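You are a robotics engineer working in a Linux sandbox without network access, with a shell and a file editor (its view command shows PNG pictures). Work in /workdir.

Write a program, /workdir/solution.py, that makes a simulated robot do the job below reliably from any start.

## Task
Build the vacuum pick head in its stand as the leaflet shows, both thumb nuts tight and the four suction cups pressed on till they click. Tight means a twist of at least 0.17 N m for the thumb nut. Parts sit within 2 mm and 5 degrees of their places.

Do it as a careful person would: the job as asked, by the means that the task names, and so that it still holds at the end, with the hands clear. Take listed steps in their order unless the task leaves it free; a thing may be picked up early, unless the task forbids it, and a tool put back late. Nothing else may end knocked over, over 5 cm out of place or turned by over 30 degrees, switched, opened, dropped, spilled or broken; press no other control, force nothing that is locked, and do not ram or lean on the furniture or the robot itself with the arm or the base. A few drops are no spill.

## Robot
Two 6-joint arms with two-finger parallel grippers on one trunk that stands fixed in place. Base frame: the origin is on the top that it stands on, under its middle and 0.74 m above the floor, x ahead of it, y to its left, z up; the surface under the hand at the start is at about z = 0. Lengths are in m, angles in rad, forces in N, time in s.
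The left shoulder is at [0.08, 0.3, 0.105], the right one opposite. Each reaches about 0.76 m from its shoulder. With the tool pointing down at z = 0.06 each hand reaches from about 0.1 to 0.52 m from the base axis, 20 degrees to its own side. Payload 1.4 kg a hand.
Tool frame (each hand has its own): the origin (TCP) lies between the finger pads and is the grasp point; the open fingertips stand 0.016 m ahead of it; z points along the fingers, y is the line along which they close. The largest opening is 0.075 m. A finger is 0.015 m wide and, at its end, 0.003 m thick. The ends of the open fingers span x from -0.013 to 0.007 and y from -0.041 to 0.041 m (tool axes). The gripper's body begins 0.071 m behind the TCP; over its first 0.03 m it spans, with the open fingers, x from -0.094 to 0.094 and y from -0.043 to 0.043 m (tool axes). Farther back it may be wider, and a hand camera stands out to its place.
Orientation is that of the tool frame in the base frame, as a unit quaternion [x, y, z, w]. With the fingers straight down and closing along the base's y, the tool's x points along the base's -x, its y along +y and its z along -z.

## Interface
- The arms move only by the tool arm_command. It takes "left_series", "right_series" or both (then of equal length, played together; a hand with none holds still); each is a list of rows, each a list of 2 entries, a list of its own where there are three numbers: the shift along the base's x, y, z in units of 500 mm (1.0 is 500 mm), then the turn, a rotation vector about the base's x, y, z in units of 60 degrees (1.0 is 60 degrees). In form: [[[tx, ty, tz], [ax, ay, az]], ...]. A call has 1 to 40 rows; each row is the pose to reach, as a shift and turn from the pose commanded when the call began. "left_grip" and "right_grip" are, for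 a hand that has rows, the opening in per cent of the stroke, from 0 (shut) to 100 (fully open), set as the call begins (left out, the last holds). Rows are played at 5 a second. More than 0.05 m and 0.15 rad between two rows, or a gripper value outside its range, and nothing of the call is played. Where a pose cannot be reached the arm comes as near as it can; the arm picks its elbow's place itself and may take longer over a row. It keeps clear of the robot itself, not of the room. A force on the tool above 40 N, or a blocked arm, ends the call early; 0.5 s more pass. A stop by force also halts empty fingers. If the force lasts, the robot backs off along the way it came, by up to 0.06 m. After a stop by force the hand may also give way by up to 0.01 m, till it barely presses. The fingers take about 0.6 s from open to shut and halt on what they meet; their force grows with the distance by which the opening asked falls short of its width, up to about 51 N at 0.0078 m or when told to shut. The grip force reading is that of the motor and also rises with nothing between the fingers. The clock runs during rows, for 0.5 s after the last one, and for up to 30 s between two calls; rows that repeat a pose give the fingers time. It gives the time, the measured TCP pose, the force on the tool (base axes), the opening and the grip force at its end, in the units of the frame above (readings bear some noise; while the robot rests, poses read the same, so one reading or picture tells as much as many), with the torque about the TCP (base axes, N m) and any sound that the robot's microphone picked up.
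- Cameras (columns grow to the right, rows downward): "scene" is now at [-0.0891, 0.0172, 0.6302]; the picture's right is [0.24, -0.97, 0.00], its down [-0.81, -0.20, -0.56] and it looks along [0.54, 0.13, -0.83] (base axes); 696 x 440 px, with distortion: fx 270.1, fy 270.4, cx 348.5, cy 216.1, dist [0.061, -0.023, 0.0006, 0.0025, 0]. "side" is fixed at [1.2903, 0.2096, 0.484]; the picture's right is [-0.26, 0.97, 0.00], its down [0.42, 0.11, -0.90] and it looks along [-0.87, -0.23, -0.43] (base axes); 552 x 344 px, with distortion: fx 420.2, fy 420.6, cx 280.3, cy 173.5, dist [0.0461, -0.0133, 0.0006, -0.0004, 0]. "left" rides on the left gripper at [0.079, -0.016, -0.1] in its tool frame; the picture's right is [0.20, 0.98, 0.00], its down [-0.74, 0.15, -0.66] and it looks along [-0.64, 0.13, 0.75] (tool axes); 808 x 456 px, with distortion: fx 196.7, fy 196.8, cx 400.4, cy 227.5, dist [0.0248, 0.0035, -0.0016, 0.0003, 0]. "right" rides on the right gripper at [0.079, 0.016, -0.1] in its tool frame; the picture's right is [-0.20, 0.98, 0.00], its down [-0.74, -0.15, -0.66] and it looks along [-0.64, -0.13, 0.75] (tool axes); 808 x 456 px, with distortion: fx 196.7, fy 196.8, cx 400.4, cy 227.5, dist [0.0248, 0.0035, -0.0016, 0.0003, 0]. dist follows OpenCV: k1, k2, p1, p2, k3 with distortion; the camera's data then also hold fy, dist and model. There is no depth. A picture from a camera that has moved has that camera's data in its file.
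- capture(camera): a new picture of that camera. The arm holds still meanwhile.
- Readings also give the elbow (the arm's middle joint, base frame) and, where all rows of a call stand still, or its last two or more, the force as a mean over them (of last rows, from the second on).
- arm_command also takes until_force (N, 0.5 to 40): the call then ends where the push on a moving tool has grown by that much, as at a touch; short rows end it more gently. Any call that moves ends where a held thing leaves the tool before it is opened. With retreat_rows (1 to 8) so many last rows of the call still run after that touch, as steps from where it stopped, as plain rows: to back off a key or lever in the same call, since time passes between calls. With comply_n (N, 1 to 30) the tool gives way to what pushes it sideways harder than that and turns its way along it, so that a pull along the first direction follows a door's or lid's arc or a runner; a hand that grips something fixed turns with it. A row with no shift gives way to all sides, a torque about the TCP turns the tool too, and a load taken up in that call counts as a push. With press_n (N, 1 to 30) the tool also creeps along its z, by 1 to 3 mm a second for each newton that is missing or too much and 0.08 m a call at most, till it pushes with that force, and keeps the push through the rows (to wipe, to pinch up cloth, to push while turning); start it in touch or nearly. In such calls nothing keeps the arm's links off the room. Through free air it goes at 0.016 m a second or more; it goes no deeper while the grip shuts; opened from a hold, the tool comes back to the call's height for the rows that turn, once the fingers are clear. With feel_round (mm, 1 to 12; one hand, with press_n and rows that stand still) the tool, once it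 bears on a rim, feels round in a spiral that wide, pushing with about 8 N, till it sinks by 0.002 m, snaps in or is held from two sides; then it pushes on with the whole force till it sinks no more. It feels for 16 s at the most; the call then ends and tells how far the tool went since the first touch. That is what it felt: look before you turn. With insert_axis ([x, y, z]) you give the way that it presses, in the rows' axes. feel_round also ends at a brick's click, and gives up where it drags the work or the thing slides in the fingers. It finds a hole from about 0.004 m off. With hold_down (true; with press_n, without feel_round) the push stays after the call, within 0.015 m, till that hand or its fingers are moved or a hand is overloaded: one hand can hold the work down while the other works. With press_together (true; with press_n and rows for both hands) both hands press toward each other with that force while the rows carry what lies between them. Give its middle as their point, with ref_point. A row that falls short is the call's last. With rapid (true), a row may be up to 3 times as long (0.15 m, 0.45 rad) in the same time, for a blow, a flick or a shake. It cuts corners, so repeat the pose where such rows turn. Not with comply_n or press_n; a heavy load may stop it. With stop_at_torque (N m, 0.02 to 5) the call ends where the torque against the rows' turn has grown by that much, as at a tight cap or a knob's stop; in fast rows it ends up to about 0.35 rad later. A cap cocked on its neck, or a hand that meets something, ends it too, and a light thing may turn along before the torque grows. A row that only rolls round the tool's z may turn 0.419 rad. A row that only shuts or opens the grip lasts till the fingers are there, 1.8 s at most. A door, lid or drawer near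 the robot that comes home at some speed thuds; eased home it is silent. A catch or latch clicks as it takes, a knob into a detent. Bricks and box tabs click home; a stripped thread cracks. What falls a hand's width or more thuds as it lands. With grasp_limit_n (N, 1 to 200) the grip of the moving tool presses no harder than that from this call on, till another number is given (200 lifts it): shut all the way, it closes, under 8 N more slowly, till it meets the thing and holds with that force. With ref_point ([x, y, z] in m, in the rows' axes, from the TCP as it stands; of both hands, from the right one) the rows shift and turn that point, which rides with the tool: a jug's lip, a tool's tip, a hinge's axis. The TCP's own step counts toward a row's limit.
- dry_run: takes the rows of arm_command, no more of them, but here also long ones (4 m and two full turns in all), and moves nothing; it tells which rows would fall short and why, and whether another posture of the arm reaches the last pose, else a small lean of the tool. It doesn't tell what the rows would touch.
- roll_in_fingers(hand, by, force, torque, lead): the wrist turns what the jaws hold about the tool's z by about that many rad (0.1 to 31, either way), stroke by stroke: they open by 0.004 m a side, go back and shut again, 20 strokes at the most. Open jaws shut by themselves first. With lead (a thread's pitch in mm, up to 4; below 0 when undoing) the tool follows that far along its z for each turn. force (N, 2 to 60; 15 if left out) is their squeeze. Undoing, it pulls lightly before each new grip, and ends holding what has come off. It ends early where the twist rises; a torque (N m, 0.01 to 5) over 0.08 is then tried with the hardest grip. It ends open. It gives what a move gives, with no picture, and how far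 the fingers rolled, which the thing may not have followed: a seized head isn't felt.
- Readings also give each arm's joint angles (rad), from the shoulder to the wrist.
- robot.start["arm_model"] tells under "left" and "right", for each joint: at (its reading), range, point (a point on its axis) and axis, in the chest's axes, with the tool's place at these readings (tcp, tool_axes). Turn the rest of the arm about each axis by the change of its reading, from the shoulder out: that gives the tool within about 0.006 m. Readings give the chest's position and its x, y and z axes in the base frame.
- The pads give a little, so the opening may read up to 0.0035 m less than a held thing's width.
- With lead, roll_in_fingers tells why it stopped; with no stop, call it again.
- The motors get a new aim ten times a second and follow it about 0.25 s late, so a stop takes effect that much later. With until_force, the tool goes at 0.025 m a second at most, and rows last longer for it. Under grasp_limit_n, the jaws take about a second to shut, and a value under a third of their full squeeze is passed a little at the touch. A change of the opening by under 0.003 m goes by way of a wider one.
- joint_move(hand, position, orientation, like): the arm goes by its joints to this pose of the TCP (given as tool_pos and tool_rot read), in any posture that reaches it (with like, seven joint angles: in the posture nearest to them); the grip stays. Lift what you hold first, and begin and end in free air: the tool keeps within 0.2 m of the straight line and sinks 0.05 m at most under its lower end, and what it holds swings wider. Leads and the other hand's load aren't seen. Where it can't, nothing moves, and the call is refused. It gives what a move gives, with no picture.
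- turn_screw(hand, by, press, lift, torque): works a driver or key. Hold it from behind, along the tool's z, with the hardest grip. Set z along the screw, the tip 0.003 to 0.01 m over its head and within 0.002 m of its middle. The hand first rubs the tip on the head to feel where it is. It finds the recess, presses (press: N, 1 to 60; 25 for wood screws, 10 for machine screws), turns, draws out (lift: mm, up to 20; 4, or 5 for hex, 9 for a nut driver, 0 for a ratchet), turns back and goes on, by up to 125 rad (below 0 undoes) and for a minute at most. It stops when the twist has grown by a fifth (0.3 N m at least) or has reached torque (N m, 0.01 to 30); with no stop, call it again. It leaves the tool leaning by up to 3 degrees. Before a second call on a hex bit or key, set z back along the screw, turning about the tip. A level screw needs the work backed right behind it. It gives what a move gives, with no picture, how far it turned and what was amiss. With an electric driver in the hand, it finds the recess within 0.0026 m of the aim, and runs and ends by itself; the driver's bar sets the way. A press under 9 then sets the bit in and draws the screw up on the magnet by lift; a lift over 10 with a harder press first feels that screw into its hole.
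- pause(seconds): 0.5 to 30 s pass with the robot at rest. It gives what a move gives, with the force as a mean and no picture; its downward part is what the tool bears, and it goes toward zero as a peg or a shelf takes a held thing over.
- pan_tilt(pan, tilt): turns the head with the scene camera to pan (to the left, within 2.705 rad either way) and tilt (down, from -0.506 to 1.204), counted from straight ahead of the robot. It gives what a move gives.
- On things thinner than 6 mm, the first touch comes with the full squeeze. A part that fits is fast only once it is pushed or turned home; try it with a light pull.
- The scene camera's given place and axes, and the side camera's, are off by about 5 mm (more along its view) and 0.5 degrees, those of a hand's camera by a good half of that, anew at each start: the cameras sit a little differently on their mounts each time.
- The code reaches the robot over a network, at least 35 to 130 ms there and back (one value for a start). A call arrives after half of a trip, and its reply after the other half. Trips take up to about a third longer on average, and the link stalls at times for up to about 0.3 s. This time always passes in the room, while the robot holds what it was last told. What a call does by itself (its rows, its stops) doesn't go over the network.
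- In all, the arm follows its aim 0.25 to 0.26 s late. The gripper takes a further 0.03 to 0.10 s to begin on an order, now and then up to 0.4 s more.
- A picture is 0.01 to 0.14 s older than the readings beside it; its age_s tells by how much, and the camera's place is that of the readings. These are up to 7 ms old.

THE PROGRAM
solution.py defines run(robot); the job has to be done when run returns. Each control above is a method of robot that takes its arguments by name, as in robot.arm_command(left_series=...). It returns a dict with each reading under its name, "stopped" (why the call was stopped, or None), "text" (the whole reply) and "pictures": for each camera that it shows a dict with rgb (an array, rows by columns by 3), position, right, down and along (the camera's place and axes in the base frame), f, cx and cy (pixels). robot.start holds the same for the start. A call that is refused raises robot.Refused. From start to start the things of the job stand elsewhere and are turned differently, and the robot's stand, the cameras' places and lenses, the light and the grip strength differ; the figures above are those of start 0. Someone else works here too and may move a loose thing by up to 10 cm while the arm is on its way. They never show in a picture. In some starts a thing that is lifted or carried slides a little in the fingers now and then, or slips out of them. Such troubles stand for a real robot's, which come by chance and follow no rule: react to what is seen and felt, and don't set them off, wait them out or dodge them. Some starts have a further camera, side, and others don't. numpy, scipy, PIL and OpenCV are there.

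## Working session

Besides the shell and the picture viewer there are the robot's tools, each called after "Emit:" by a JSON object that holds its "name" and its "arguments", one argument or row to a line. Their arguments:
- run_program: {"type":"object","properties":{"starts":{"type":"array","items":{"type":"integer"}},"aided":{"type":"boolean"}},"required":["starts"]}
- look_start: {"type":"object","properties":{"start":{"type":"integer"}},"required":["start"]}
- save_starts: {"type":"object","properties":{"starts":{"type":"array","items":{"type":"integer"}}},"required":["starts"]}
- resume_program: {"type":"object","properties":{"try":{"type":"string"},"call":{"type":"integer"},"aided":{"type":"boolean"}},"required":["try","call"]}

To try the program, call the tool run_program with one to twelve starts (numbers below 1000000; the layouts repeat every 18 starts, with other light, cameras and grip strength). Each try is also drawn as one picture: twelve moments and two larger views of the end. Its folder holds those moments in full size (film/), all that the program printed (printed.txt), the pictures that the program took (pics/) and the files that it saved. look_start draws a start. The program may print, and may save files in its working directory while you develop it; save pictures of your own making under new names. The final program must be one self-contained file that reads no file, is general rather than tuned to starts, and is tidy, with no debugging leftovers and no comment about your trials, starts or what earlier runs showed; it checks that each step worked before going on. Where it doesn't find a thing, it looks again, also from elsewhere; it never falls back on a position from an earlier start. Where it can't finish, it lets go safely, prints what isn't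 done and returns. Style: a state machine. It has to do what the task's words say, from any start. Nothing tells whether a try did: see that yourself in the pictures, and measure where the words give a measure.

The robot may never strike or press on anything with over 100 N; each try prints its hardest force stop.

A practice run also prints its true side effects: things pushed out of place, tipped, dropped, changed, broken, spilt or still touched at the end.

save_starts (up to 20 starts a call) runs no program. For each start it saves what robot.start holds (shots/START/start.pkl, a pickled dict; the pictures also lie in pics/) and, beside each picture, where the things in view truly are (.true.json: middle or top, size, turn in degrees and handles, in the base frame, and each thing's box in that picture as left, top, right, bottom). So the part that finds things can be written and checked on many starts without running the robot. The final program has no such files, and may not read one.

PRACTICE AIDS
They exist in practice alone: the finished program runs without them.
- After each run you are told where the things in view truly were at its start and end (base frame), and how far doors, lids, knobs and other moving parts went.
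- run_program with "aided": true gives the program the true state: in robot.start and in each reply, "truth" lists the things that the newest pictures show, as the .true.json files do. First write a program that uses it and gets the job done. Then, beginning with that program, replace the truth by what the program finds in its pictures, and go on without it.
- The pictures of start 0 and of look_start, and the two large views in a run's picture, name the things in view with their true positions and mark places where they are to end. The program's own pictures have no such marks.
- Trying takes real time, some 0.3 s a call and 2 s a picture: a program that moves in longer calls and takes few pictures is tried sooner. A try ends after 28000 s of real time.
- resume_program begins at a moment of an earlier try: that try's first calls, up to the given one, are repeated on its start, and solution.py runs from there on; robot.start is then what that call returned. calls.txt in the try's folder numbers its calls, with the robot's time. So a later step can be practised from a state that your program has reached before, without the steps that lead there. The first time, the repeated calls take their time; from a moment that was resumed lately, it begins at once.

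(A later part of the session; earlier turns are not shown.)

```bash
cd /workdir/dev; sed -n 300,600p p_job.py; cat /tmp/o0 | tail -n 5; cat /tmp/o1 | tail -n 5
```

```text
        hand.settle(self.goal(HOVER[part.kind] - 0.004), self.points(), 0.006, 2)
        hand.move(self.goal(ENTRY[part.kind] * MM + 0.007))
        self.see(part)
        return "insert"

    def peek(self):
        """Looks at the stand from beside the seat, since from right above it a long part hides most of it."""
        hand, above = self.hand, self.goal(HOVER[self.part.kind] + 0.012)
        room, load = Room(hand), hand.load()
        tools = [turned_about(shifted(above, side * aside * above[:3, 1]), self.seat.pose()[:3, 3], turn)
                 for side, (aside, turn) in product((-1, 1), ((0.045, 0), (0.02, 0.4), (0.02, -0.4)))]
        postures = [q for q in (hand.joints_to(tool, 0.04) for tool in tools) if q is not None and room.gaps(q, hand.width, load).min() > 0.012]
        if postures:
            travel(hand, min(postures, key=lambda q: strain_of(q) + room.risk(q, hand.width)))
            self.part.doubt(0.5)
            self.see(self.part, self.seat.parent.root())

    def next_spot(self, tries):
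        """Where to try, off the seat's seen place: the likeliest spot after tries that have borne on its rim at these readings.

        The camera judges least well along its line of sight."""
        hand, points, size = self.hand, self.points(), PLAY[self.part.kind] * MM
        grid = np.mgrid[-5:5.1:0.25, -5:5.1:0.25, :1].reshape(3, -1).T * size
        own = grid @ rot_z(heading_of(hand.pose())) / size
        odds = sum(share * np.exp(-0.5 * np.sum((own / spread) ** 2, axis=1)) for share, spread in ((1, 1.4), (0.15, (3.5, 1.6, 1))))

        def catch(spot):
            return np.exp(-(np.linalg.norm((grid - spot)[:, :2], axis=1) / size) ** 4)

        for readings in tries:
            spots = [(apply(hand.pose_at(q), points) - apply(self.goal(), points)).mean(0) + self.spot for q in readings]
            odds *= 1 - 0.85 * np.max([catch(spot) for spot in spots], axis=0)
        return max(grid, key=lambda spot: catch(spot) @ odds)

    def insert(self):
        hand, entry, tries, self.world.heard = self.hand, ENTRY[self.part.kind] * MM, [], ""
        for _ in range(8):
            hand.nudge(self.goal(entry + 0.004), self.points())
            self.line_up(self.part, lambda: self.goal(entry + 0.003), self.points(), 0.9 * PLAY[self.part.kind] * MM)
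            self.pushes = []
            if self.lower():
                return "press" if self.part.kind == "cup" and self.seat.final else "release"
            lowest = min(height for height, _ in self.pushes)
            tries.append([q for height, q in self.pushes if height < lowest + 0.002])
            hand.move(self.goal(entry + 0.007))
            self.part.doubt(0.7)
            self.see(self.part)
            self.spot = self.next_spot(tries)
            print("  spot", (self.spot / MM).round(1))
        raise Trouble(f"the {self.part.kind} doesn't go into its seat")

    def clicked(self):
        return self.part.kind == "cup" and "snap" in self.world.heard

    def push(self, force, step=0.004, stir=0.0):
        """One step down with this force behind it, after stirring the part round so wide a circle; gives how far it sank."""
        hand, before, middle = self.hand, self.heights().mean(), self.points().mean(0)
        path = [turned_about(shifted(self.goal(before - 0.002), stir * rot_z(a)[:, 0]), self.seat.pose()[:3, 3],
                             stir / 0.12 * np.sin(2 * a) * (self.part.kind not in ROUND))
                for a in np.linspace(0, 2 * np.pi, 13) if stir]
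        path = [hand.joints_to(T, 0.0) for T in path + [self.goal(before - step)]]
        if any(q is None for q in path):
            raise Trouble("a pose is out of reach")
        hand.follow(path, hold=1, learn=False, effort=-force * hand.slopes(middle)[2])
        self.pushes.append((self.heights().mean(), hand.q + hand.slack))
        print("   push", force, stir, (self.heights() / MM).round(1))
        return before - self.heights().mean()

    def sink(self, rim, home):
        """Lets the part down till it stops; where it catches, pushes harder, and under the rim also stirs it."""
        caught = 0
        for _ in range(40):
            stir = min(caught - 1.5, 3.5) * MM if caught > 2 else 0.0
            sank = self.push(2 * min(caught, 2), 0.006 if self.part.kind == "plate" else 0.004, stir)
            caught = caught + 1 if sank < 0.001 else min(caught, 1) if sank > 0.003 else caught
            top = self.heights().max()
            if self.clicked() or caught > (1 if top < home - 0.001 else 6 if top < rim else 2):
                return

    def lower(self):
        """Says whether the part could be let down into its seat."""
        rim, home = (ENTRY[self.part.kind] - 3) * MM, (HOME[self.part.kind] if self.seat.final else 3) * MM
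        for _ in range(2):
            self.sink(rim, home)
            self.part.doubt(0.5)
            self.world.look(self.hand, self.part)
            print("  depth", (self.heights() / MM).round(1))
            if self.clicked() or not home <= self.heights().max() < rim:
                break
        return self.clicked() or self.heights().max() < home

    def press(self):
        for force, stir in ((5, 0), (8, 0), (11, 0), (11, 0.001), (14, 0), (17, 0), (20, 0)):
            if not self.clicked():
                self.push(force, 0.002, stir)
        if not self.clicked():
            raise Trouble("the cup doesn't click")
        return "release"

    def open_up(self):
        hand = self.hand
        hand.weight = 0.0
        hand.relax()
        hand.grip(hand.width + SPARE_OPENING)
        hand.held = None

    def release(self):
        world, hand, part, seat = self.world, self.hand, self.part, self.seat
        self.open_up()
        part.put(seat.parent, seat.local, spread_of(1.0, 0.5, 1.5, 1))
        world.look(hand, part, doubt=0)
        hand.rise(HOVER[part.kind])
        self.see(part, doubt=0)
        error = world.belief.x[part.slot]
        print("seated", part.kind, error * 1000)
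        if seat.final:
            points = np.array(LEADING[part.kind]) * MM
            rise = (apply(small_pose(error), points) - points)[:, 2]
            if not self.clicked() and (np.abs(rise).max() > 0.004 or norm(error[3:5]) > 8 * DEG):
                raise Trouble(f"the {part.kind} hasn't stayed in its seat")
            play = flat_pose(error[0], error[1], error[5]) if part.kind == "bar" else pose()
            part.put(seat.parent, seat.local @ play, spread_of(0.4, 0.15, 0.6 if part.kind == "nut" else 0.1, 0.1))
            self.advance(self.seated)
        elif isinstance(self.carry, Relay):
            self.shifted.append(part)
        return "choose"

    # Turning the nuts.

    def clearance(self):
        """How high the nut stands over the plate."""
        return self.part.pose_on_parent()[2, 3] - PLATE_TOP * MM

    def reach_nut(self):
        world, nut = self.world, self.part
        strokes = self.strokes = Strokes(world, nut, shifted(nut.pose(), -self.clearance() * UP))
        hand = self.hand = strokes.hand
        print("strokes", hand.side, round(strokes.grasp.pitch / DEG), round(strokes.first / DEG), round(strokes.last / DEG), round(strokes.easiest / DEG))
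        park(world.other(hand))
        travel(hand, hand.joints_to(strokes.tool(strokes.easiest, 0.022)), NUT_OPENING)
        self.see(nut, doubt=0)
        hand.settle(strokes.tool(strokes.easiest, 0.018), [strokes.grasp.tip], 0.002, 2)
        hand.move(strokes.tool(strokes.easiest, 0.001))
        self.line_up(nut, lambda: strokes.tool(strokes.easiest), [strokes.grasp.tip], 0.0015)
        return "tighten" if nut in self.run_down else "screw"

    def swing_to(self, heading):
        """Takes the open fingers round the nut."""
        hand, strokes = self.hand, self.strokes
        if not hand.aim_known:
            hand.grip(NUT_OPENING, 200, 1)
            hand.take_command()
        hand.follow([hand.q + hand.slack] * 2 + strokes.path(heading, lift=strokes.lift), hold=1, width=NUT_OPENING, grasp_limit_n=200)
        hand.settle(strokes.tool(heading), [strokes.grasp.tip], 0.0025, 2, 1)

    def stroke(self, angle, force, pace, torque):
        """Grips the nut and turns it by this angle at most; says whether it turned without that torque against it."""
        hand, nut, strokes = self.hand, self.part, self.strokes
        self.swing_to(min(strokes.first, max(strokes.last + angle, strokes.easiest + angle / 2)))
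        self.pinch(0.024, force, 2 + force // 20)
        start = strokes.heading()
        free = hand.follow(strokes.path(max(start - angle, strokes.last), pace, THREAD_LEAD * MM), hold=2, learn=False, stop_at_torque=torque)
        sunk = THREAD_LEAD * MM * (start - strokes.heading()) / (2 * np.pi)
        nut.local = shifted(nut.local, -min(sunk, max(self.clearance(), 0)) * UP)
        self.world.belief.loosen(nut.slot[2:3], [0.06 * MM])
        print("   stroke", free, round((start - strokes.heading()) / DEG), round(self.clearance() / MM, 2), force)
        return free

    def screw(self):
        """Runs the nut down till it is just clear of the plate."""
        turned, turns, stops = 0.0, 0.0, 0
        while stops < 4 and turns < 10:
            angle = (self.clearance() - 0.0008) / (THREAD_LEAD * MM) * 2 * np.pi
            if angle < 0.5 or stops > 1 and self.clearance() < 0.002:
                self.advance(self.run_down)
                return "tighten" if len(self.run_down) == 2 else "leave_nut"
            stops = 0 if self.stroke(angle, 20, 0.125, 0.13) else stops + 1
            turned += min(angle, self.strokes.first - self.strokes.last)
            if stops or turned > min(5.0, angle - 0.5):
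                self.see(self.part, doubt=0)
                turns, turned = turns + turned / (2 * np.pi), 0.0
        raise Trouble("the nut doesn't go down")

    def tighten(self):
        """Turns the nut slowly in a firm grip till it stands against the torque twice running."""
        stops = 0
        for _ in range(30):
            stops = 0 if self.stroke(60 * DEG, 42, 0.035, TIGHT) else stops + 1
            if stops == 2:
                return "leave_nut"
        raise Trouble("the nut doesn't get tight")

    def leave_nut(self):
        hand, strokes = self.hand, self.strokes
        hand.relax()
        self.swing_to(strokes.easiest)
        hand.move(strokes.tool(strokes.easiest, 0.022))
        self.see(self.part, doubt=0)
        print("nut at", round(self.clearance() / MM, 2))
        if len(self.run_down) == 2:
            if self.clearance() > 0.002:
                raise Trouble("the nut has stopped short of the plate")
            self.advance(self.tight)
        return "choose"

    # When something has gone wrong.

    def recover(self):
        """Gets the hand clear and goes on from where that leaves the job."""
        hand, part = self.hand, self.part
        if hand is None:
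            return "survey"
        if not hand.aim_known:
            hand.take_command()
        if hand.bound_for is not None:
            hand.shunned.append(hand.bound_for)
        if hand.held is None:
            return "withdraw"
        if hand.width < 0.6 * self.hold.width - 0.002:
            return "miss"
        if self.seat.final and self.clicked():
            return "release"
        if hand.pose()[2, 3] < 0.17:
            hand.rise(HOVER[part.kind])
        part.doubt(2)
        self.see(part, doubt=8)
        if self.troubles % 3 == 0:
            self.seat = self.source
        return "bring"

    def withdraw(self):
        hand = self.hand
        hand.relax()
        hand.grip(max(hand.width, NUT_OPENING if self.part.kind in ROUND else 0.05))
        if hand.pose()[2, 3] < 0.15:
            hand.rise(0.04)
        self.hand = None
        return "survey"

    def miss(self):
        """The part has left the fingers."""
        hand, part = self.hand, self.part
        hand.held, hand.weight = None, 0.0
        part.put(self.source.parent, self.source.local, spread_of(3, 2, 0, 0))
        hand.grip(self.hold.width + SPARE_OPENING)
        self.world.look(hand, part, doubt=12)
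        self.world.view("scene")
        return "withdraw"

    def give_up(self):
        """Sets down what is held and says what isn't done."""
        hand = self.hand
        if hand is not None and hand.held is not None:
            with suppress(Trouble, self.world.robot.Refused):
                for _ in range(40):
                    height = hand.pose()[2, 3]
                    hand.move(shifted(hand.pose(), -0.008 * UP), learn=False)
                    if height - hand.pose()[2, 3] < 0.002:
                        break
            with suppress(Trouble, self.world.robot.Refused):
                self.open_up()
                hand.rise(0.04)
        left = [f"{count - len(self.done(kind))} {kind} to fit" for kind, count in NEEDED.items() if len(self.done(kind)) < count]
        print("Not done:", ", ".join(left + [f"{2 - len(self.tight)} nut to tighten"] * (len(self.tight) < 2)))
        return "finish"

    def finish(self):
        for hand in self.world.hands.values():
            with suppress(Trouble, self.world.robot.Refused):
                park(hand)
        return None


def run(robot):
    job, state = Job(robot), "prepare"
    while state:
        state = job.step(state)
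[ 538 1013 1024]
2804 2804 2802 2796 2779 2777 [ 538 1013 1024]
2804 2804 2803 2779 2776 2773 2772 2761 
```

```bash
cd /workdir/dev; cat t_self10.py; echo ------; cat t_self9.py; cat ed.py
```

```text
exec(open('/workdir/dev/t_self5.py').read().split("if __name__")[0])
rng=np.random.default_rng(int(sys.argv[1]) if len(sys.argv)>1 else 0)
C=np.array([(.06,-.3,0),(.06,.3,0),(0,0,0)])
CH=[chain('left',q) for q in Q]; EL=np.array([c[1] for c in CH]);WR=np.array([c[2] for c in CH]);CE=np.array([c[3] for c in CH])
def segseg(p1,q1,p2,q2):
    d1=q1-p1;d2=q2-p2;r=p1-p2;a=(d1*d1).sum(-1)+1e-12;e=(d2*d2).sum(-1)+1e-12;f=(d2*r).sum(-1);c=(d1*r).sum(-1);b=(d1*d2).sum(-1)
    s=np.clip((b*f-c*e)/(a*e-b*b+1e-14),0,1);t=np.clip((b*s+f)/e,0,1);s=np.clip((b*t-c)/a,0,1)
    return np.linalg.norm(r+d1*s[...,None]-d2*t[...,None],axis=-1)
G0=np.array([(-2,18,4,-20,22,-55,18),(-45,0,-90,-45,0,-150,40),(-45,-30,-75,-45,30,-75,30),(0,0,-110,85,-15,-105,18),(-75,20,-65,-10,20,-65,22)])*1e-3
vv=pickle.load(open('/tmp/fit8_0.pkl','rb'))[0];G0=np.vstack([vv[:35].reshape(5,7),np.array([-45,0,-80,-45,0,-160,30])*1e-3]);K=len(G0)

N=len(T);AR=np.arange(N)
def caps(v):
    g=v[:7*K].reshape(K,7);b=v[7*K:]
    g=np.vstack([g,g[[0,4]]*(1,-1,1,1,-1,1,1)])
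    body=np.array([[(b[0],-b[1],b[2],b[0],b[1],b[2],b[3]),(b[4],0,b[16],b[4],0,b[5],b[6])],[(b[7],0,b[8],b[7],0,b[8]+b[13],b[9]),(b[10],0,0,b[10]+b[11],0,.5,b[12])]])
    return g,b,np.vstack([body[0]+(.06,.3,0,.06,.3,0,0),body[0]+(.06,-.3,0,.06,-.3,0,0),body[1]])
Ti=np.linalg.inv(T)
loc=lambda p:np.einsum('nij,nj->ni',Ti[:,:3,:3],p)+Ti[:,:3,3]
ELl,WRl,CEl=(loc(p) for p in (EL,WR,CE));gm=(grp==2).astype(int)
def pair(v,k,j):
    g,b,body=caps(v);c=body[j];n=len(g)
    gg=g[np.minimum(k,n-1)].copy()
    gg[k==n]=np.c_[ELl,WRl,np.full(N,b[14])][k==n];gg[k==n+1]=np.c_[WRl,CEl,np.full(N,b[15])][k==n+1]
    return segseg(gg[:,:3],gg[:,3:6],loc(c[:,:3]),loc(c[:,3:6]))-gg[:,6]-c[:,6]
JJ=[np.full(N,0),np.full(N,1),np.where(grp==0,2,4),np.where(grp==0,3,5)];JJ=np.array(JJ)
def full(v): return np.stack([pair(v,np.full(N,k),JJ[j]) for k in range(K+4) for j in range(4)],1)
v0=np.r_[G0.ravel(),vv[35:]]
cost=lambda e,sc:np.log1p((e/sc)**2).sum()
def solve(v):
    for sc in (.01,.004,.002,.0015):
        lam=1.0
        for it in range(10):
            D=full(v);a=D.argmin(1);e=D[AR,a];k=a//4;j=JJ[a%4,AR]
            J=np.stack([(pair(v+1e-6*d,k,j)-e)/1e-6 for d in np.eye(len(v))],1);w=1/(1+(e/sc)**2)
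            for _ in range(4):
                st=-np.linalg.solve((J.T*w)@J+(lam+.01)*np.eye(len(v)),J.T@(w*e)+.01*(v-v0))
                if cost(full(v+st).min(1),sc)<cost(e,sc): v=v+st;lam/=3;break
                lam*=8
    return cost(full(v).min(1),.0015),v
best=None;t0=time.time()
while time.time()-t0<float(sys.argv[2]):
    v=(v0 if best is None else best[1])+rng.normal(0,.015,len(v0))*(best is not None)*(rng.random(len(v0))<.3)
    r=solve(v)
    if best is None or r[0]<best[0]: best=r;print(round(r[0]),end=' ',flush=True)
v=best[1];D=full(v)
e=D.min(1);print(np.percentile(e*1000,[1,5,25,50,75,95,99]).round(1))
for g in range(3): print(g,np.percentile(e[grp==g]*1000,[1,5,25,50,75,95,99]).round(1))
print((v[:7*K].reshape(K,7)*1000).round(1),(v[7*K:]*1000).round(1))
for g in range(3):
    a=D[grp==g].argmin(1);print(g,np.bincount(a,minlength=4*(K+4)).reshape(K+4,4).tolist())
pickle.dump((v,e),open(f'/tmp/fit10_{sys.argv[1]}.pkl','wb'))
------
exec(open('/workdir/dev/lib.py').read())
v,e=pickle.load(open('/tmp/fit8_0.pkl','rb'));K=5
def segseg(p1,q1,p2,q2):
    d1=q1-p1;d2=q2-p2;r=p1-p2;a=(d1*d1).sum(-1)+1e-12;e=(d2*d2).sum(-1)+1e-12;f=(d2*r).sum(-1);c=(d1*r).sum(-1);b=(d1*d2).sum(-1)
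    s=np.clip((b*f-c*e)/(a*e-b*b+1e-14),0,1);t=np.clip((b*s+f)/e,0,1);s=np.clip((b*t-c)/a,0,1)
    return np.linalg.norm(r+d1*s[...,None]-d2*t[...,None],axis=-1)
g=v[:7*K].reshape(K,7);b=v[7*K:];g=np.vstack([g,g[[0,4]]*(1,-1,1,1,-1,1,1)])
foot=np.array([(b[0],-b[1],b[2],b[0],b[1],b[2],b[3]),(b[4],0,b[16],b[4],0,b[5],b[6])]);mast=np.array([(b[7],0,b[8],b[7],0,b[8]+b[13],b[9]),(b[10],0,0,b[10]+b[11],0,.5,b[12])])
body=np.vstack([foot+(.06,.3,0,.06,.3,0,0),foot+(.06,-.3,0,.06,-.3,0,0),mast])
def guard(q):
    _,el,wr,ce,T=chain('left',q)
    c=np.vstack([np.c_[apply(T,g[:,:3]),apply(T,g[:,3:6]),g[:,6]],np.r_[el,wr,b[14]],np.r_[wr,ce,b[15]]])
    return (segseg(c[:,None,:3],c[:,None,3:6],body[None,:,:3],body[None,:,3:6])-c[:,None,6]-body[None,:,6]).min()
if __name__=='__main__':
  for s in range(18):
    try: T=truth(s)
    except: continue
    for t in T:
        if t['name']!='thumb nut': continue
        p=np.array(t['centre'])*(1,1,0);res=[]
        for side in SIDE:
            best=(-1,0,0);out=p-base_of(side)
            for pitch,hd in product(PITCHES,np.arctan2(out[1],out[0])+np.arange(-120,121,10)*DEG):
                G=Grasp((0,0,6),24,pitch);q=joints_for(side,G.tool(pose(p=p),hd),.05);q2=joints_for(side,shifted(G.tool(pose(p=p),hd),.025*UP),.05)
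                if q is None or q2 is None: continue
                if (arm_balls(side,q,.036)[2][FINGERTIP_BALLS:]@(0,0,1,-1)).min()<.002: continue
                best=max(best,(min(guard(q),guard(q2)),pitch/DEG,hd/DEG))
            res.append(f'{side} {best[0]*1000:.0f} p{best[1]:.0f} h{best[2]:.0f}')
        if max(float(r.split()[1]) for r in res)<45: print(s,p[:2],res)
def sub(f,a,b,n=1):
    s=open(f).read();assert s.count(a)>=1,(f,a);assert n==0 or s.count(a)==n,(f,a,s.count(a));open(f,'w').write(s.replace(a,b))
def between(f,a,b,new):
    s=open(f).read();assert s.count(a)==1,(f,a,s.count(a));i=s.index(a);j=s.index(b,i+1) if b else len(s);open(f,'w').write(s[:i]+new+s[j:])
```

```bash
cd /workdir/dev; cat mock.py; cat t_slide2.py; cat p_fit.py
```

```text
# a kinematic stand-in for the robot: finds Python errors and planning failures without the simulator
exec(open('/workdir/dev/lib.py').read());exec(open('/workdir/dev/fake.py').read())
import traceback
VERB='-v' in sys.argv
_p=print
def print(*a,**k):
    if VERB or not str(a[0]).startswith((' ','seated','nut at','carry','strokes')): _p(*a,**k)
    elif a[0]=='carry': _p(f'{a[1][:2]}{a[2][0]}{a[3]:.1f}p{a[5]}'+(f'{a[4]}'.replace('.','').replace('  ',' ')+'*'*(not a[7]) +(f'SHIFT(was {a[9]})' if a[8]=='Shift' else '') if a[1] in('bar','plate') else 'RELAY'*(a[8]=='Relay')),end=' ')
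    elif a[0]=='strokes': _p(f'T{a[1][0]}p{a[2]}:{a[3]-a[4]}^{JOB.strokes.lift*1000:.0f}',end=' ')
ROWS=[0,0]
def send(self,aims,width=None,**o):
    ROWS[0]+=len(aims)+3
    w=self.world;w.reply={'text':'snap','stopped':None};w.heard='snap'*(STATE[0]=='press')
    if width is not None: self.width=width if width>0 else (JOB.carry.grasp.width if STATE[0]=='take' else JOB.carry.pinch.width if STATE[0]=='shift' else .023)
    self.aim=aims[-1];return True
def follow(self,path,hold=2,learn=True,effort=None,width=None,**o):
    self.send(list(path)+[path[-1]]*hold,width)
    if STATE[0] in('insert','press') and effort is not None:
        old=self.q;self.q=path[-1];d=JOB.heights().min()
        if d<0: self.q=self.joints_to(shifted(self.pose(),-d*UP),0)
    elif 'stop_at_torque' in o and JOB.clearance()<0: return False
    elif effort is None or STATE[0]=='shift': self.q=path[-1]
    return True
def look(self,*a,**k): ROWS[1]+=1;return True
Job.recover=lambda s:None;Hand.send=send;Hand.follow=follow;World.look=look;Hand.take_command=lambda s:None
for s in [int(a) for a in sys.argv[1:] if a!='-v']:
    w=fake_world(s);w.robot.Refused=KeyError;JOB=Job.__new__(Job);r=FakeRobot();r.start=start(s);Job.__init__(JOB,r);JOB.world=w;t=time.time();ROWS[:]=0,0
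    for h in w.hands.values(): h.q=PARKED[h.side].copy();h.aim=h.q
    STATE=['choose'];_p(s,end=': ')
    try:
        while STATE[0]: last=STATE[0];STATE[0]=JOB.step(STATE[0])
    except Exception: traceback.print_exc()
    _p('END',last,f'cpu{time.time()-t:.0f} move{ROWS[0]/5:.0f} looks{ROWS[1]}',flush=True)
exec(open('/workdir/dev/replay.py').read().split("if __name__")[0])
import re
run=sys.argv[1];kind=sys.argv[2]
cks=[int(l.split('#')[1].split()[0]) for l in open(glob.glob(f'/workdir/runs/{run}*/trace.txt')[0]) if l.startswith('=== take')]
_p=print
def look(self,hand,*things,doubt=4):
    view,belief=self.hand_view(hand),self.belief;t=things[0]
    if t.parent is not hand:
        s=Sight(self,hand,view);belief.x,belief.cov=s.fit.x,s.fit.cov;return True
    x,cov=belief.x,belief.cov;out=[]
    for d in (0,3,6,9,12,15,18,21,24):
        belief.x,belief.cov=x.copy(),cov.copy();belief.x[t.slot[:3]]-=d*MM*t.pose()[2,:3];t.doubt(1.2*(d>0))
        s=Sight(self,hand,view);k=[i for i,o in enumerate(s.things) if o is t];a,n=s.fit.support(k)
        out.append(f'{s.fit.x[t.slot[2]]*1e3:5.1f}:{a:.2f}/{n:.0f}')
    _p(run[-3:],' '.join(out),flush=True);raise End()
World.look=look
for n in cks:
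    r,job,state=open_run(run,n)
    if job.part.kind!=kind or state!='take': continue
    try: job.take()
    except End: pass
# ---------------------------------------------------------------- fitting shapes to pictures

class Outline:
    """The visible edge points of some shapes in a view, and how they move with the unknowns.

    poses_of(x) gives the pose of every shape in the camera's frame. Only the shapes
    listed in `used` give points; all of them can hide points."""

    def __init__(self, view, shapes, poses_of, x, used, groups):
        self.view, self.poses_of = view, poses_of
        poses = poses_of(x)
        back = [inverse(T) for T in poses]
        own, ahead, owner = [np.zeros((0, 3))], [np.zeros((0, 3))], [np.zeros(0, int)]
        for k in used:
            points, tangents, facing = shapes[k].outline(back[k][:3, 3])
            keep = facing & view.shows(apply(poses[k], points))
            own.append(points[keep])
            ahead.append(points[keep] + tangents[keep] * shapes[k].spacing)
            owner.append(np.full(keep.sum(), k))
        self.own, self.owner = np.vstack(own), np.concatenate(owner)
        seen = self.in_camera(poses)
        step = view.project(self.in_camera(poses, np.vstack(ahead))) - view.project(seen)
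        length = np.linalg.norm(step, axis=1)
        keep = length > 0.15
        group = np.asarray(groups)[self.owner]
        for k, shape in enumerate(shapes):
            grow = np.where(group == groups[k], -0.5 * MM, 1.2 * MM)
            for amount in np.unique(grow):
                some = keep & (grow == amount)
                keep[some] = ~shape.hides(back[k][:3, 3], apply(back[k], seen[some]), amount)
        self.own, self.owner = self.own[keep], self.owner[keep]
        self.normals = step[keep][:, ::-1] * (1, -1) / length[keep, None]
        self.share = np.minimum(length[keep] / 3, 1)

    def in_camera(self, poses, points=None):
        T = np.asarray(poses)[self.owner]
        return np.einsum("nij,nj->ni", T[:, :3, :3], self.own if points is None else points) + T[:, :3, 3]

    def pixels(self, x):
        return self.view.project(self.in_camera(self.poses_of(x)))

    def slopes(self, x, basis):
        """Pixel shift of each point per unit of each column of the basis."""
        at = self.pixels(x)
        return np.stack([(self.pixels(x + 1e-4 * b) - at) * 1e4 for b in basis.T], -1)


def search_outline(outline, x, basis, rng):
    """Coarse search for the mix of the basis' columns that lays the outline on the picture's edges."""
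    view = outline.view
    some = rng.choice(len(outline.own), 260, p=outline.share / outline.share.sum())
    at, slopes = outline.pixels(x)[some], outline.slopes(x, basis)[some]
    layer = (np.arctan2(outline.normals[some, 1], outline.normals[some, 0]) * 8 / np.pi).round().astype(np.int32) % 8
    _, spread, modes = np.linalg.svd(slopes.reshape(-1, slopes.shape[2]) / np.sqrt(len(some)), full_matrices=False)
    modes, spread = modes[spread > 0.3], spread[spread > 0.3]
    if not len(modes):
        return np.zeros(basis.shape[1])
    at, slopes = (at / 2 + 0.25).astype(np.float32), (slopes @ modes.T / 2).astype(np.float32)
    best = np.zeros((1, len(modes)))
    stages = [(5.0, np.inf, 5000), (3.0, 4.0, 2500), (3.0, 2.0, 2000), (1.5, 1.5, 2000), (1.5, 0.7, 1500)]
    if spread[0] < 5:
        stages = [(3.0, np.inf, 1500)] + stages[3:]
    for blur, pixels, count in stages:
        jitter = rng.standard_normal((count, len(modes))) * np.minimum(1.2, pixels / spread)
        tries = np.vstack([best, best[rng.integers(len(best), size=count)] + jitter])
        maps = view.edge_maps(blur)
        u, v = (np.clip(at[:, k] + tries.astype(np.float32) @ slopes[:, k].T, 0, maps.shape[2 - k] - 1).astype(np.int32) for k in (0, 1))
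        score = maps.take((layer * maps.shape[1] + v) * maps.shape[2] + u).mean(1)
        score = score / max(score.max(), 1e-6) - 0.006 * (tries ** 2).sum(1)
        best = tries[np.argsort(-score)[:40 if blur > 2 else 15]]
    return best[0] @ modes


class Fit:
    """Fits unknowns x, with a prior mean and covariance, so that shapes lie on a view's edges.

    `active` lists the unknowns that the poses depend on; the others follow by their correlation."""

    def __init__(self, view, shapes, poses_of, mean, cov, used=None, groups=None, active=None, seed=0):
        used = range(len(shapes)) if used is None else used
        groups = [0] * len(shapes) if groups is None else groups
        active = np.arange(len(mean)) if active is None else active
        size, axes = np.linalg.eigh(cov[np.ix_(active, active)])
        full = cov[:, active] @ axes[:, size > 1e-10] / np.sqrt(size[size > 1e-10])
        self.x, self.cov, self.surprise = np.array(mean, float), cov, 0.0
        self.owner, self.share, self.found = np.zeros(0, int), np.zeros(0), np.zeros(0, bool)
        outline = Outline(view, shapes, poses_of, self.x, used, groups)
        if len(outline.own) < 6:
            return
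        slopes = outline.slopes(self.x, full)
        _, spread, modes = np.linalg.svd(slopes.reshape(-1, full.shape[1]), full_matrices=False)
        basis = full @ modes[spread > 0.05].T
        if not basis.shape[1]:
            basis = full @ modes[:1].T
        mix = search_outline(outline, self.x, basis, np.random.default_rng(seed))
        information = np.eye(len(mix))
        for reach in (4.0, 2.5, 1.5):
            self.x = mean + basis @ mix
            outline = Outline(view, shapes, poses_of, self.x, used, groups)
            if len(outline.own) < 6:
                return
            self.pixels = outline.pixels(self.x)
            offsets, strengths = view.edges_across(self.pixels, outline.normals, reach + 0.5)
            clear = strengths ** 2 / (strengths ** 2 + 30) * np.sqrt(strengths / (strengths.max(1, keepdims=True) + 1e-6))
            slopes = np.einsum("nk,nkj->nj", outline.normals, outline.slopes(self.x, basis))
            start, rows = mix.copy(), np.arange(len(offsets))
            for width in reach * np.array([1, 0.85, 0.7, 0.6, 0.6]):
                gaps = offsets - (slopes @ (mix - start))[:, None]
                weights = clear * np.maximum(1 - (gaps / (1.5 * width)) ** 2, 0) ** 2
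                pick = weights.argmax(1)
                self.gaps, self.weights = gaps[rows, pick], weights[rows, pick] * outline.share / 0.7 ** 2
                information = np.eye(len(mix)) + (slopes.T * self.weights) @ slopes
                mix = mix + np.linalg.solve(information, slopes.T @ (self.weights * self.gaps) - mix)
        self.x = mean + basis @ mix
        self.cov = cov - basis @ (np.eye(len(mix)) - np.linalg.inv(information)) @ basis.T
        self.surprise = norm(mix)
        self.outline, self.owner, self.share = outline, outline.owner, outline.share
        self.found = (np.abs(self.gaps) < 1.0) & (strengths[rows, pick] > 3.5)

    def support(self, shapes=None):
        """The share of these shapes' visible outline that lies on edges, and how many points that is."""
        some = np.ones(len(self.owner), bool) if shapes is None else np.isin(self.owner, shapes)
        found = self.share[some & self.found].sum()
        return found / max(self.share[some].sum(), 1e-6), found
```

```bash
cd /workdir/dev; cat p_things.py; cat p_survey.py; cat /tmp/o0 /tmp/o1
```

```text
# ---------------------------------------------------------------- the things of the job (millimetres)

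HOLES = (-48, -16, 16, 48)          # stem places along the bar
STUDS = (-88, 88)
STORED = (-75, -25, 25, 75)         # places along the stem block and the peg board
POCKET_FLOOR, BAR_HEIGHT, STUD_HEIGHT = 45, 22, 26
BAR_REST_HEIGHT, PLATE_REST_HEIGHT, BLOCK_HEIGHT, BOARD_HEIGHT = 34, 14, 20, 10
PLATE_HEIGHT, NUT_HEIGHT, CUP_HEIGHT = 8, 16, 22
THREAD_START, THREAD_LEAD = 7.5, 1.25       # a nut's height over the plate when it is put on; its way in one turn
SPIGOT, FLANGE, STEM_BODY, STEM_TOP = 14, 3, 35, 45


def stand_shape():
    shape = Shape().box((-135, -44.7, 0), (135, 44.7, 7.5), "top foot")
    for k in (-1, 1):
        inner, outer = k * 70.6, k * 111.5
        lo, hi = sorted((inner, outer))
        shape.box((lo, -26.2, 7.5), (hi, 26.2, POCKET_FLOOR), "side foot")
        shape.box((min(k * 105, outer), -26.2, POCKET_FLOOR), (max(k * 105, outer), 26.2, 54), "")
        shape.line((outer, -26.2, 54), (outer, 26.2, 54)).line((inner, -19, POCKET_FLOOR - 0.5), (inner, 19, POCKET_FLOOR - 0.5))
        for side in (-1, 1):
            shape.box((lo, min(side * 20, side * 26.2), POCKET_FLOOR), (hi, max(side * 20, side * 26.2), 54), "")
            shape.line((inner, side * 26.2, 54), (outer, side * 26.2, 54))
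    return shape


def bar_shape():
    shape = Shape().box((-103, -18, 0), (103, 18, 21.6)).turned(0, 0, -26, 0, 16.8, rims="foot")
    for x in HOLES:
        shape.ring(x, 0, 21.6, 6.6)
    for x in STUDS:
        shape.turned(x, 0, 21.6, 46.8, 3.8, rims="top")
    return shape


def plate_shape():
    shape = Shape().box((-103, -15, 0), (103, 15, 7.5))
    for x in HOLES + STUDS:
        shape.ring(x, 0, 7.5, 6.5 if x in HOLES else 4.5)
    return shape


def rest_shape(length, width, inner, height):
    shape = Shape().box((-length, -width, 0), (length, width, 3), "top foot")
    return shape.box((-length, -width, 3), (-inner, width, height), "top side") \
                .box((inner, -width, 3), (length, width, height), "top side")


def stem_shape():
    shape = Shape(2).turned(0, 0, 0, FLANGE + 0.5, 9).turned(0, 0, FLANGE, STEM_BODY, 6, rims="top")
    for height in (-8.0, -10.1):        # the sealing ring
        shape.ring(0, 0, height, 5.1, ((1, 0), (1, 0)))
    return shape.turned(0, 0, STEM_BODY, 42, 3.6, rims="").ring(0, 0, STEM_TOP, 1.6).turned(0, 0, -SPIGOT, 0, 5, rims="foot")


def cup_shape():
    shape = Shape(2).turned(0, 0, 0, 8, 7.3, rims="foot").turned(0, 0, 10.7, 11.7, 9.9, rims="foot")
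    return shape.turned(0, 0, 11.7, 21, 9.3, rims="").turned(0, 0, 21, CUP_HEIGHT, 9.7, rims="top")


def nut_shape():
    shape = Shape(2).turned(0, 0, 6.4, NUT_HEIGHT - 0.7, 11.8, rims="foot").turned(0, 0, 0, 6.4, 7.4, rims="foot")
    return shape.ring(0, 0, NUT_HEIGHT - 0.4, 11.6, ((1, 0), (0, 1)), rounded=True).ring(0, 0, NUT_HEIGHT, 4)


def leaflet_shape():
    """A leaning sheet on an easel; its printed side looks along -y."""
    shape = Shape(8)
    corners = [(-210, -96, 2), (210, -96, 2), (210, 40, 265), (-210, 40, 265)]
    for a, b in zip(corners, corners[1:] + corners[:1]):
        shape.line(a, b, (0, -0.89, 0.46), (0, -0.89, 0.46))
    for k in range(8):
        shape.box((-212, -96 + 17 * k, 0), (212, 100, 33.5 * (k + 1)), "")
    return shape


def gripper_shape(width):
    """The gripper in the tool's frame, with the outline that its own camera sees of the fingers."""
    shape = Shape(2.5).hull([(x, y, z) for x in (-90, 9) for y in (-62, 62) for z in (-60, -100)])
    shape.hull([(x, y, z) for x in (-80, -8) for y in (-36, 36) for z in (-90, -200)])
    tip = [(7, 0, 16), (-3.1, 0, 16), (7, 2, 15.5), (-3.1, 1.5, 15.5), (-15.9, 0, 1.5), (-15.9, 3, 1.5)]
    knee = [(7.4, 0, -13.4), (7.4, 6.8, -13.4), (-29, 0, -13.4), (-29, 4, -13.4)]
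    root = [(7.8, 0, -48.2), (7.8, 21.5, -48.2), (8, 0, -66), (8, 24, -66), (-78, 0, -66), (-78, 24, -66)]
    for side in (-1, 1):
        def spread(points):
            return [(x, side * (y + width / MM / 2), z) for x, y, z in points]
        shape.hull(spread(tip + knee)).hull(spread(knee + root))
        for edge in ([(7, 2, 15), (7.4, 6.8, -13.4), (7.8, 21, -48.2)], [(-3.1, -0.2, 16), (-15.9, -0.3, 1.5), (-50, 1.9, -37)],
                     [(4.7, 0, 16), (5.9, 1.5, 16)]):
            for a, b in zip(spread(edge), spread(edge[1:])):
                shape.line(a, b, (1, 0, 0), (1, 0, 0))
    return shape


SHAPES = {
    "stand": stand_shape(), "bar": bar_shape(), "plate": plate_shape(), "stem": stem_shape(), "cup": cup_shape(),
    "nut": nut_shape(), "leaflet": leaflet_shape(),
    "bar rest": rest_shape(85, 30, 65, BAR_REST_HEIGHT), "plate rest": rest_shape(75, 25, 65, PLATE_REST_HEIGHT),
    "block": Shape().box((-100, -20, 0), (100, 20, BLOCK_HEIGHT - 0.4)),
    "board": Shape().box((-100, -20, 0), (100, 20, BOARD_HEIGHT - 0.4)),
}


def place(x, z):
    return pose(p=(x * MM, 0, z * MM))


# What lies on each thing at the start, and where.
LOADS = {
    "stand": [], "leaflet": [], "nut": [],
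    "bar rest": [("bar", place(0, BAR_REST_HEIGHT))],
    "plate rest": [("plate", place(0, PLATE_REST_HEIGHT))],
    "block": [("stem", place(x, BLOCK_HEIGHT)) for x in STORED],
    "board": [("cup", place(x, BOARD_HEIGHT)) for x in STORED],
}

SIZES = {"leaflet": 0.35, "stem": 0.045, "cup": 0.025, "nut": 0.02}             # metres from a thing's origin
ROUND = ("stem", "cup", "nut")
PIVOTS = {"bar": 2, "plate": 2, "stem": 2, "cup": 0.6, "nut": 0.4}              # degrees for a millimetre's slip in the fingers
WEIGHTS = {"bar": 4.4, "plate": 1.0, "stem": 0.3, "cup": 0.0, "nut": 0.3}      # newtons

# ---------------------------------------------------------------- finding things in the head camera's picture

CELL = 0.004
SURE = 1.35         # of a find, out of 2
GRID_X, GRID_Y = np.arange(-0.2, 1.05, CELL), np.arange(-0.7, 0.85, CELL)


def patch(x0, x1, y0, y1):
    return np.mgrid[x0:x1 + 0.1:2.0, y0:y1 + 0.1:2.0].reshape(2, -1).T


def frame(length, width):
    points = patch(-length, length, -width, width)
    return points[(np.abs(points) > (length - 5, width - 5)).any(1)]


def spots(places, length, width):
    return np.vstack([patch(x - length, x + length, -width, width) for x in places])


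def look_of(kind, loads):
    """Points (mm) of a thing that bears these loads, their height, the colour expected there and its weight."""
    stored = [local[0, 3] / MM for _, local in loads] or STORED
    return {
        "leaflet": [(patch(-200, 200, -88, -78), 27, "pale", 1), (patch(-200, 200, -32, -22), 133, "pale", 1),
                    (patch(-200, 200, 24, 34), 243, "pale", 1), (patch(-200, 200, -125, -108), 0, "pale", -1.5),
                    (patch(-200, 200, 50, 60), 290, "pale", -1), (spots((-230, 230), 8, 6) + (0, -60), 70, "pale", -1)],
        "stand": [(spots((-91, 91), 16, 22), 50, "dark", 2), (patch(-30, 30, -20, 20), 8, "dark", -0.5),
                  (frame(131, 41), 8, "green", -1), (frame(148, 58), 0, "green", 1)],
        "plate rest": [(on_load(frame(100, 13), loads), 21, "orange", 2), (on_load(frame(114, 27), loads), 21, "orange", -1)],
        "board": [(spots(stored, 5, 5), 25, "blue", 2), (frame(97, 17), 10, "pale", 1), (frame(114, 34), 0, "green", 1),
                  (spots((-50, 0, 50), 3, 3), 25, "blue", -0.5)],
        "block": [(frame(97, 17), 20, "pale", 2), (frame(118, 38), 10, "green", 1.5), (spots(STORED, 5, 5), 35, "blue", -0.7)],
        "bar rest": [(on_load(frame(100, 15), loads), 56, colour, weight) for colour, weight in (("green", -1), ("dark", -0.5), ("orange", -0.5))]
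        + [(frame(82, 27), 15, "green", -1), (frame(125, 50), 30, "green", 1.5)],
        "nut": [(frame(9, 9), 12, "brass", 1), (frame(9, 9), 12, "green", -1.5), (frame(25, 25), 6, "ground", 1.5)],
    }[kind]


def on_load(points, loads):
    return points @ loads[0][1][:2, :2].T + loads[0][1][:2, 3] / MM if loads else points


def colour_maps(view):
    """How much each pixel is (1) or isn't (-1) of each colour; 0 where the view is blind."""
    red, green, blue = np.log(cv2.GaussianBlur(view.rgb, (0, 0), 0.6) + 8).transpose(2, 0, 1)
    warm, cold = red - green, blue - green
    free = np.isinf(view.clear)
    table = (warm < -0.12) & (cold < 0.03) & free
    if table.sum() < 100:
        table = free
    light = (red + green + blue) / 3
    light = light - np.median(light[table])
    off_table = warm - 0.55 * np.median(warm[table])
    levels = {"green": np.minimum(-off_table, 0.12 - cold) / 0.05, "orange": np.minimum(off_table - 0.25, warm - cold - 0.2) / 0.1,
              "blue": np.minimum(cold - 0.33, -warm + 0.05) / 0.1,
              "brass": np.minimum(np.maximum(warm - cold - 0.15, red - 5.4), off_table) / 0.08,
              "dark": np.minimum(-light - 0.2, 0.3 - cold) / 0.15,
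              "pale": np.minimum(np.minimum(light + 0.1, off_table), 0.3 - np.abs(warm - cold)) / 0.08}
    levels["ground"] = np.maximum(levels["green"], np.minimum(-light, 0.12 - np.abs(warm - cold)) / 0.06)
    return {name: np.where(free, np.clip(level, -1, 1), 0).astype(np.float32) for name, level in levels.items()}


class Overview:
    """A picture of the table, laid flat at whatever height is asked for.

    camera_of(x) gives the camera's pose, which depends on the errors in the given slots of the belief."""

    def __init__(self, view, camera_of, slots, x):
        self.view, self.camera_of, self.slots, self.camera = view, camera_of, slots, camera_of(x)
        self.colours, self.pixels = colour_maps(view), {}

    def flat(self, colour, height):
        if height not in self.pixels:
            x, y = np.meshgrid(GRID_X, GRID_Y, indexing="ij")
            points = apply(inverse(self.camera), np.stack([x, y, np.full(x.shape, height * MM)], -1))
            self.pixels[height] = np.where(points[..., 2:] > 0.05, self.view.project(points), -9).astype(np.float32)
        return cv2.remap(self.colours[colour], self.pixels[height], None, cv2.INTER_LINEAR)

    def candidates(self, kind, loads, near):
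        """The three places (score, x, y, yaw) that look most like this thing, anywhere or near a pose."""
        probes = look_of(kind, loads)
        maps = [self.flat(colour, height) for _, height, colour, _ in probes]
        size = int(max(np.linalg.norm(points, axis=1).max() for points, *_ in probes) * MM / CELL) + 2
        yaws = np.arange(0, 360 if kind == "leaflet" else 180, 6) * DEG if near is None else yaw_of(near) + np.arange(-84, 90, 6) * DEG
        best, best_yaw = np.full(maps[0].shape, -9.0), np.zeros(maps[0].shape)
        for yaw in yaws[:1] if kind == "nut" else yaws:
            score = 0
            for (points, _, _, weight), image in zip(probes, maps):
                kernel = np.zeros((2 * size + 1,) * 2, np.float32)
                cells = (points @ rot_z(yaw)[:2, :2].T * MM / CELL).round().astype(int) + size
                np.add.at(kernel, tuple(cells.T), weight / len(cells))
                score = score + cv2.filter2D(image, -1, kernel, borderType=cv2.BORDER_CONSTANT)
            best_yaw[score > best] = yaw
            best = np.maximum(best, score)
        if near is not None:
            best[np.hypot(GRID_X[:, None] - near[0, 3], GRID_Y - near[1, 3]) > 0.2] = -9
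        for _ in range(3):
            i, j = np.unravel_index(best.argmax(), best.shape)
            yield best[i, j] / sum(abs(p[3]) for p in probes), GRID_X[i], GRID_Y[j], best_yaw[i, j]
            cv2.circle(best, (int(j), int(i)), 6 if kind == "nut" else 15, -9, -1)

    def find(self, kind, loads, near=None):
        """How sure it is, by its colours and its outline, that the thing stands at the likeliest pose, and that pose."""
        items, back, found = [(kind, pose()), *loads], inverse(self.camera), []
        spread = (0.015, 0.015, 0.06) if kind == "leaflet" else (0.006, 0.006, 0.05 * (kind != "nut"))
        for score, *guess in self.candidates(kind, loads, near):
            fit = Fit(self.view, [SHAPES[k] for k, _ in items], lambda v: [back @ flat_pose(*v) @ T for _, T in items],
                      np.array(guess), np.diag(np.square(spread)))
            support = fit.support()[0]
            found.append((score + (0.3 + 0.4 * support if kind == "nut" else support), flat_pose(*fit.x)))
        return max(found, key=lambda item: item[0])

    def slopes(self, T, x):
        """How the pose of a thing that was found at T goes with the errors of the camera's pose."""
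        own, slopes = inverse(self.camera) @ T, np.zeros((6, len(self.slots)))
        for k, slot in enumerate(self.slots):
            camera = self.camera_of(x + 1e-4 * (np.arange(len(x)) == slot))
            seen = camera @ own
            sight = seen[:3, 3] - camera[:3, 3]
            slopes[:3, k] = apply(inverse(T), seen[:3, 3] - sight * (seen[2, 3] - T[2, 3]) / sight[2]) * 1e4
            slopes[5, k] = wrap(yaw_of(seen) - yaw_of(T)) * 1e4
        return slopes

    def cover(self, shape, T):
        """Takes a thing that has been found out of the search for the others."""
        for lo, hi in shape.boxes + [((x - r, y - r, z0), (x + r, y + r, z1)) for x, y, z0, z1, r in shape.cylinders]:
            corners = apply(inverse(self.camera) @ T, list(product(*zip(lo, hi))))
            if corners[:, 2].min() > 0.02:
                self.view.hide(corners)
        for image in self.colours.values():
            image[np.isfinite(self.view.clear)] = 0
[ 538 1013 1024]
2804 2804 2802 2796 2779 2777 [ 538 1013 1024]
2804 2804 2803 2779 2776 2773 2772 2761 
```

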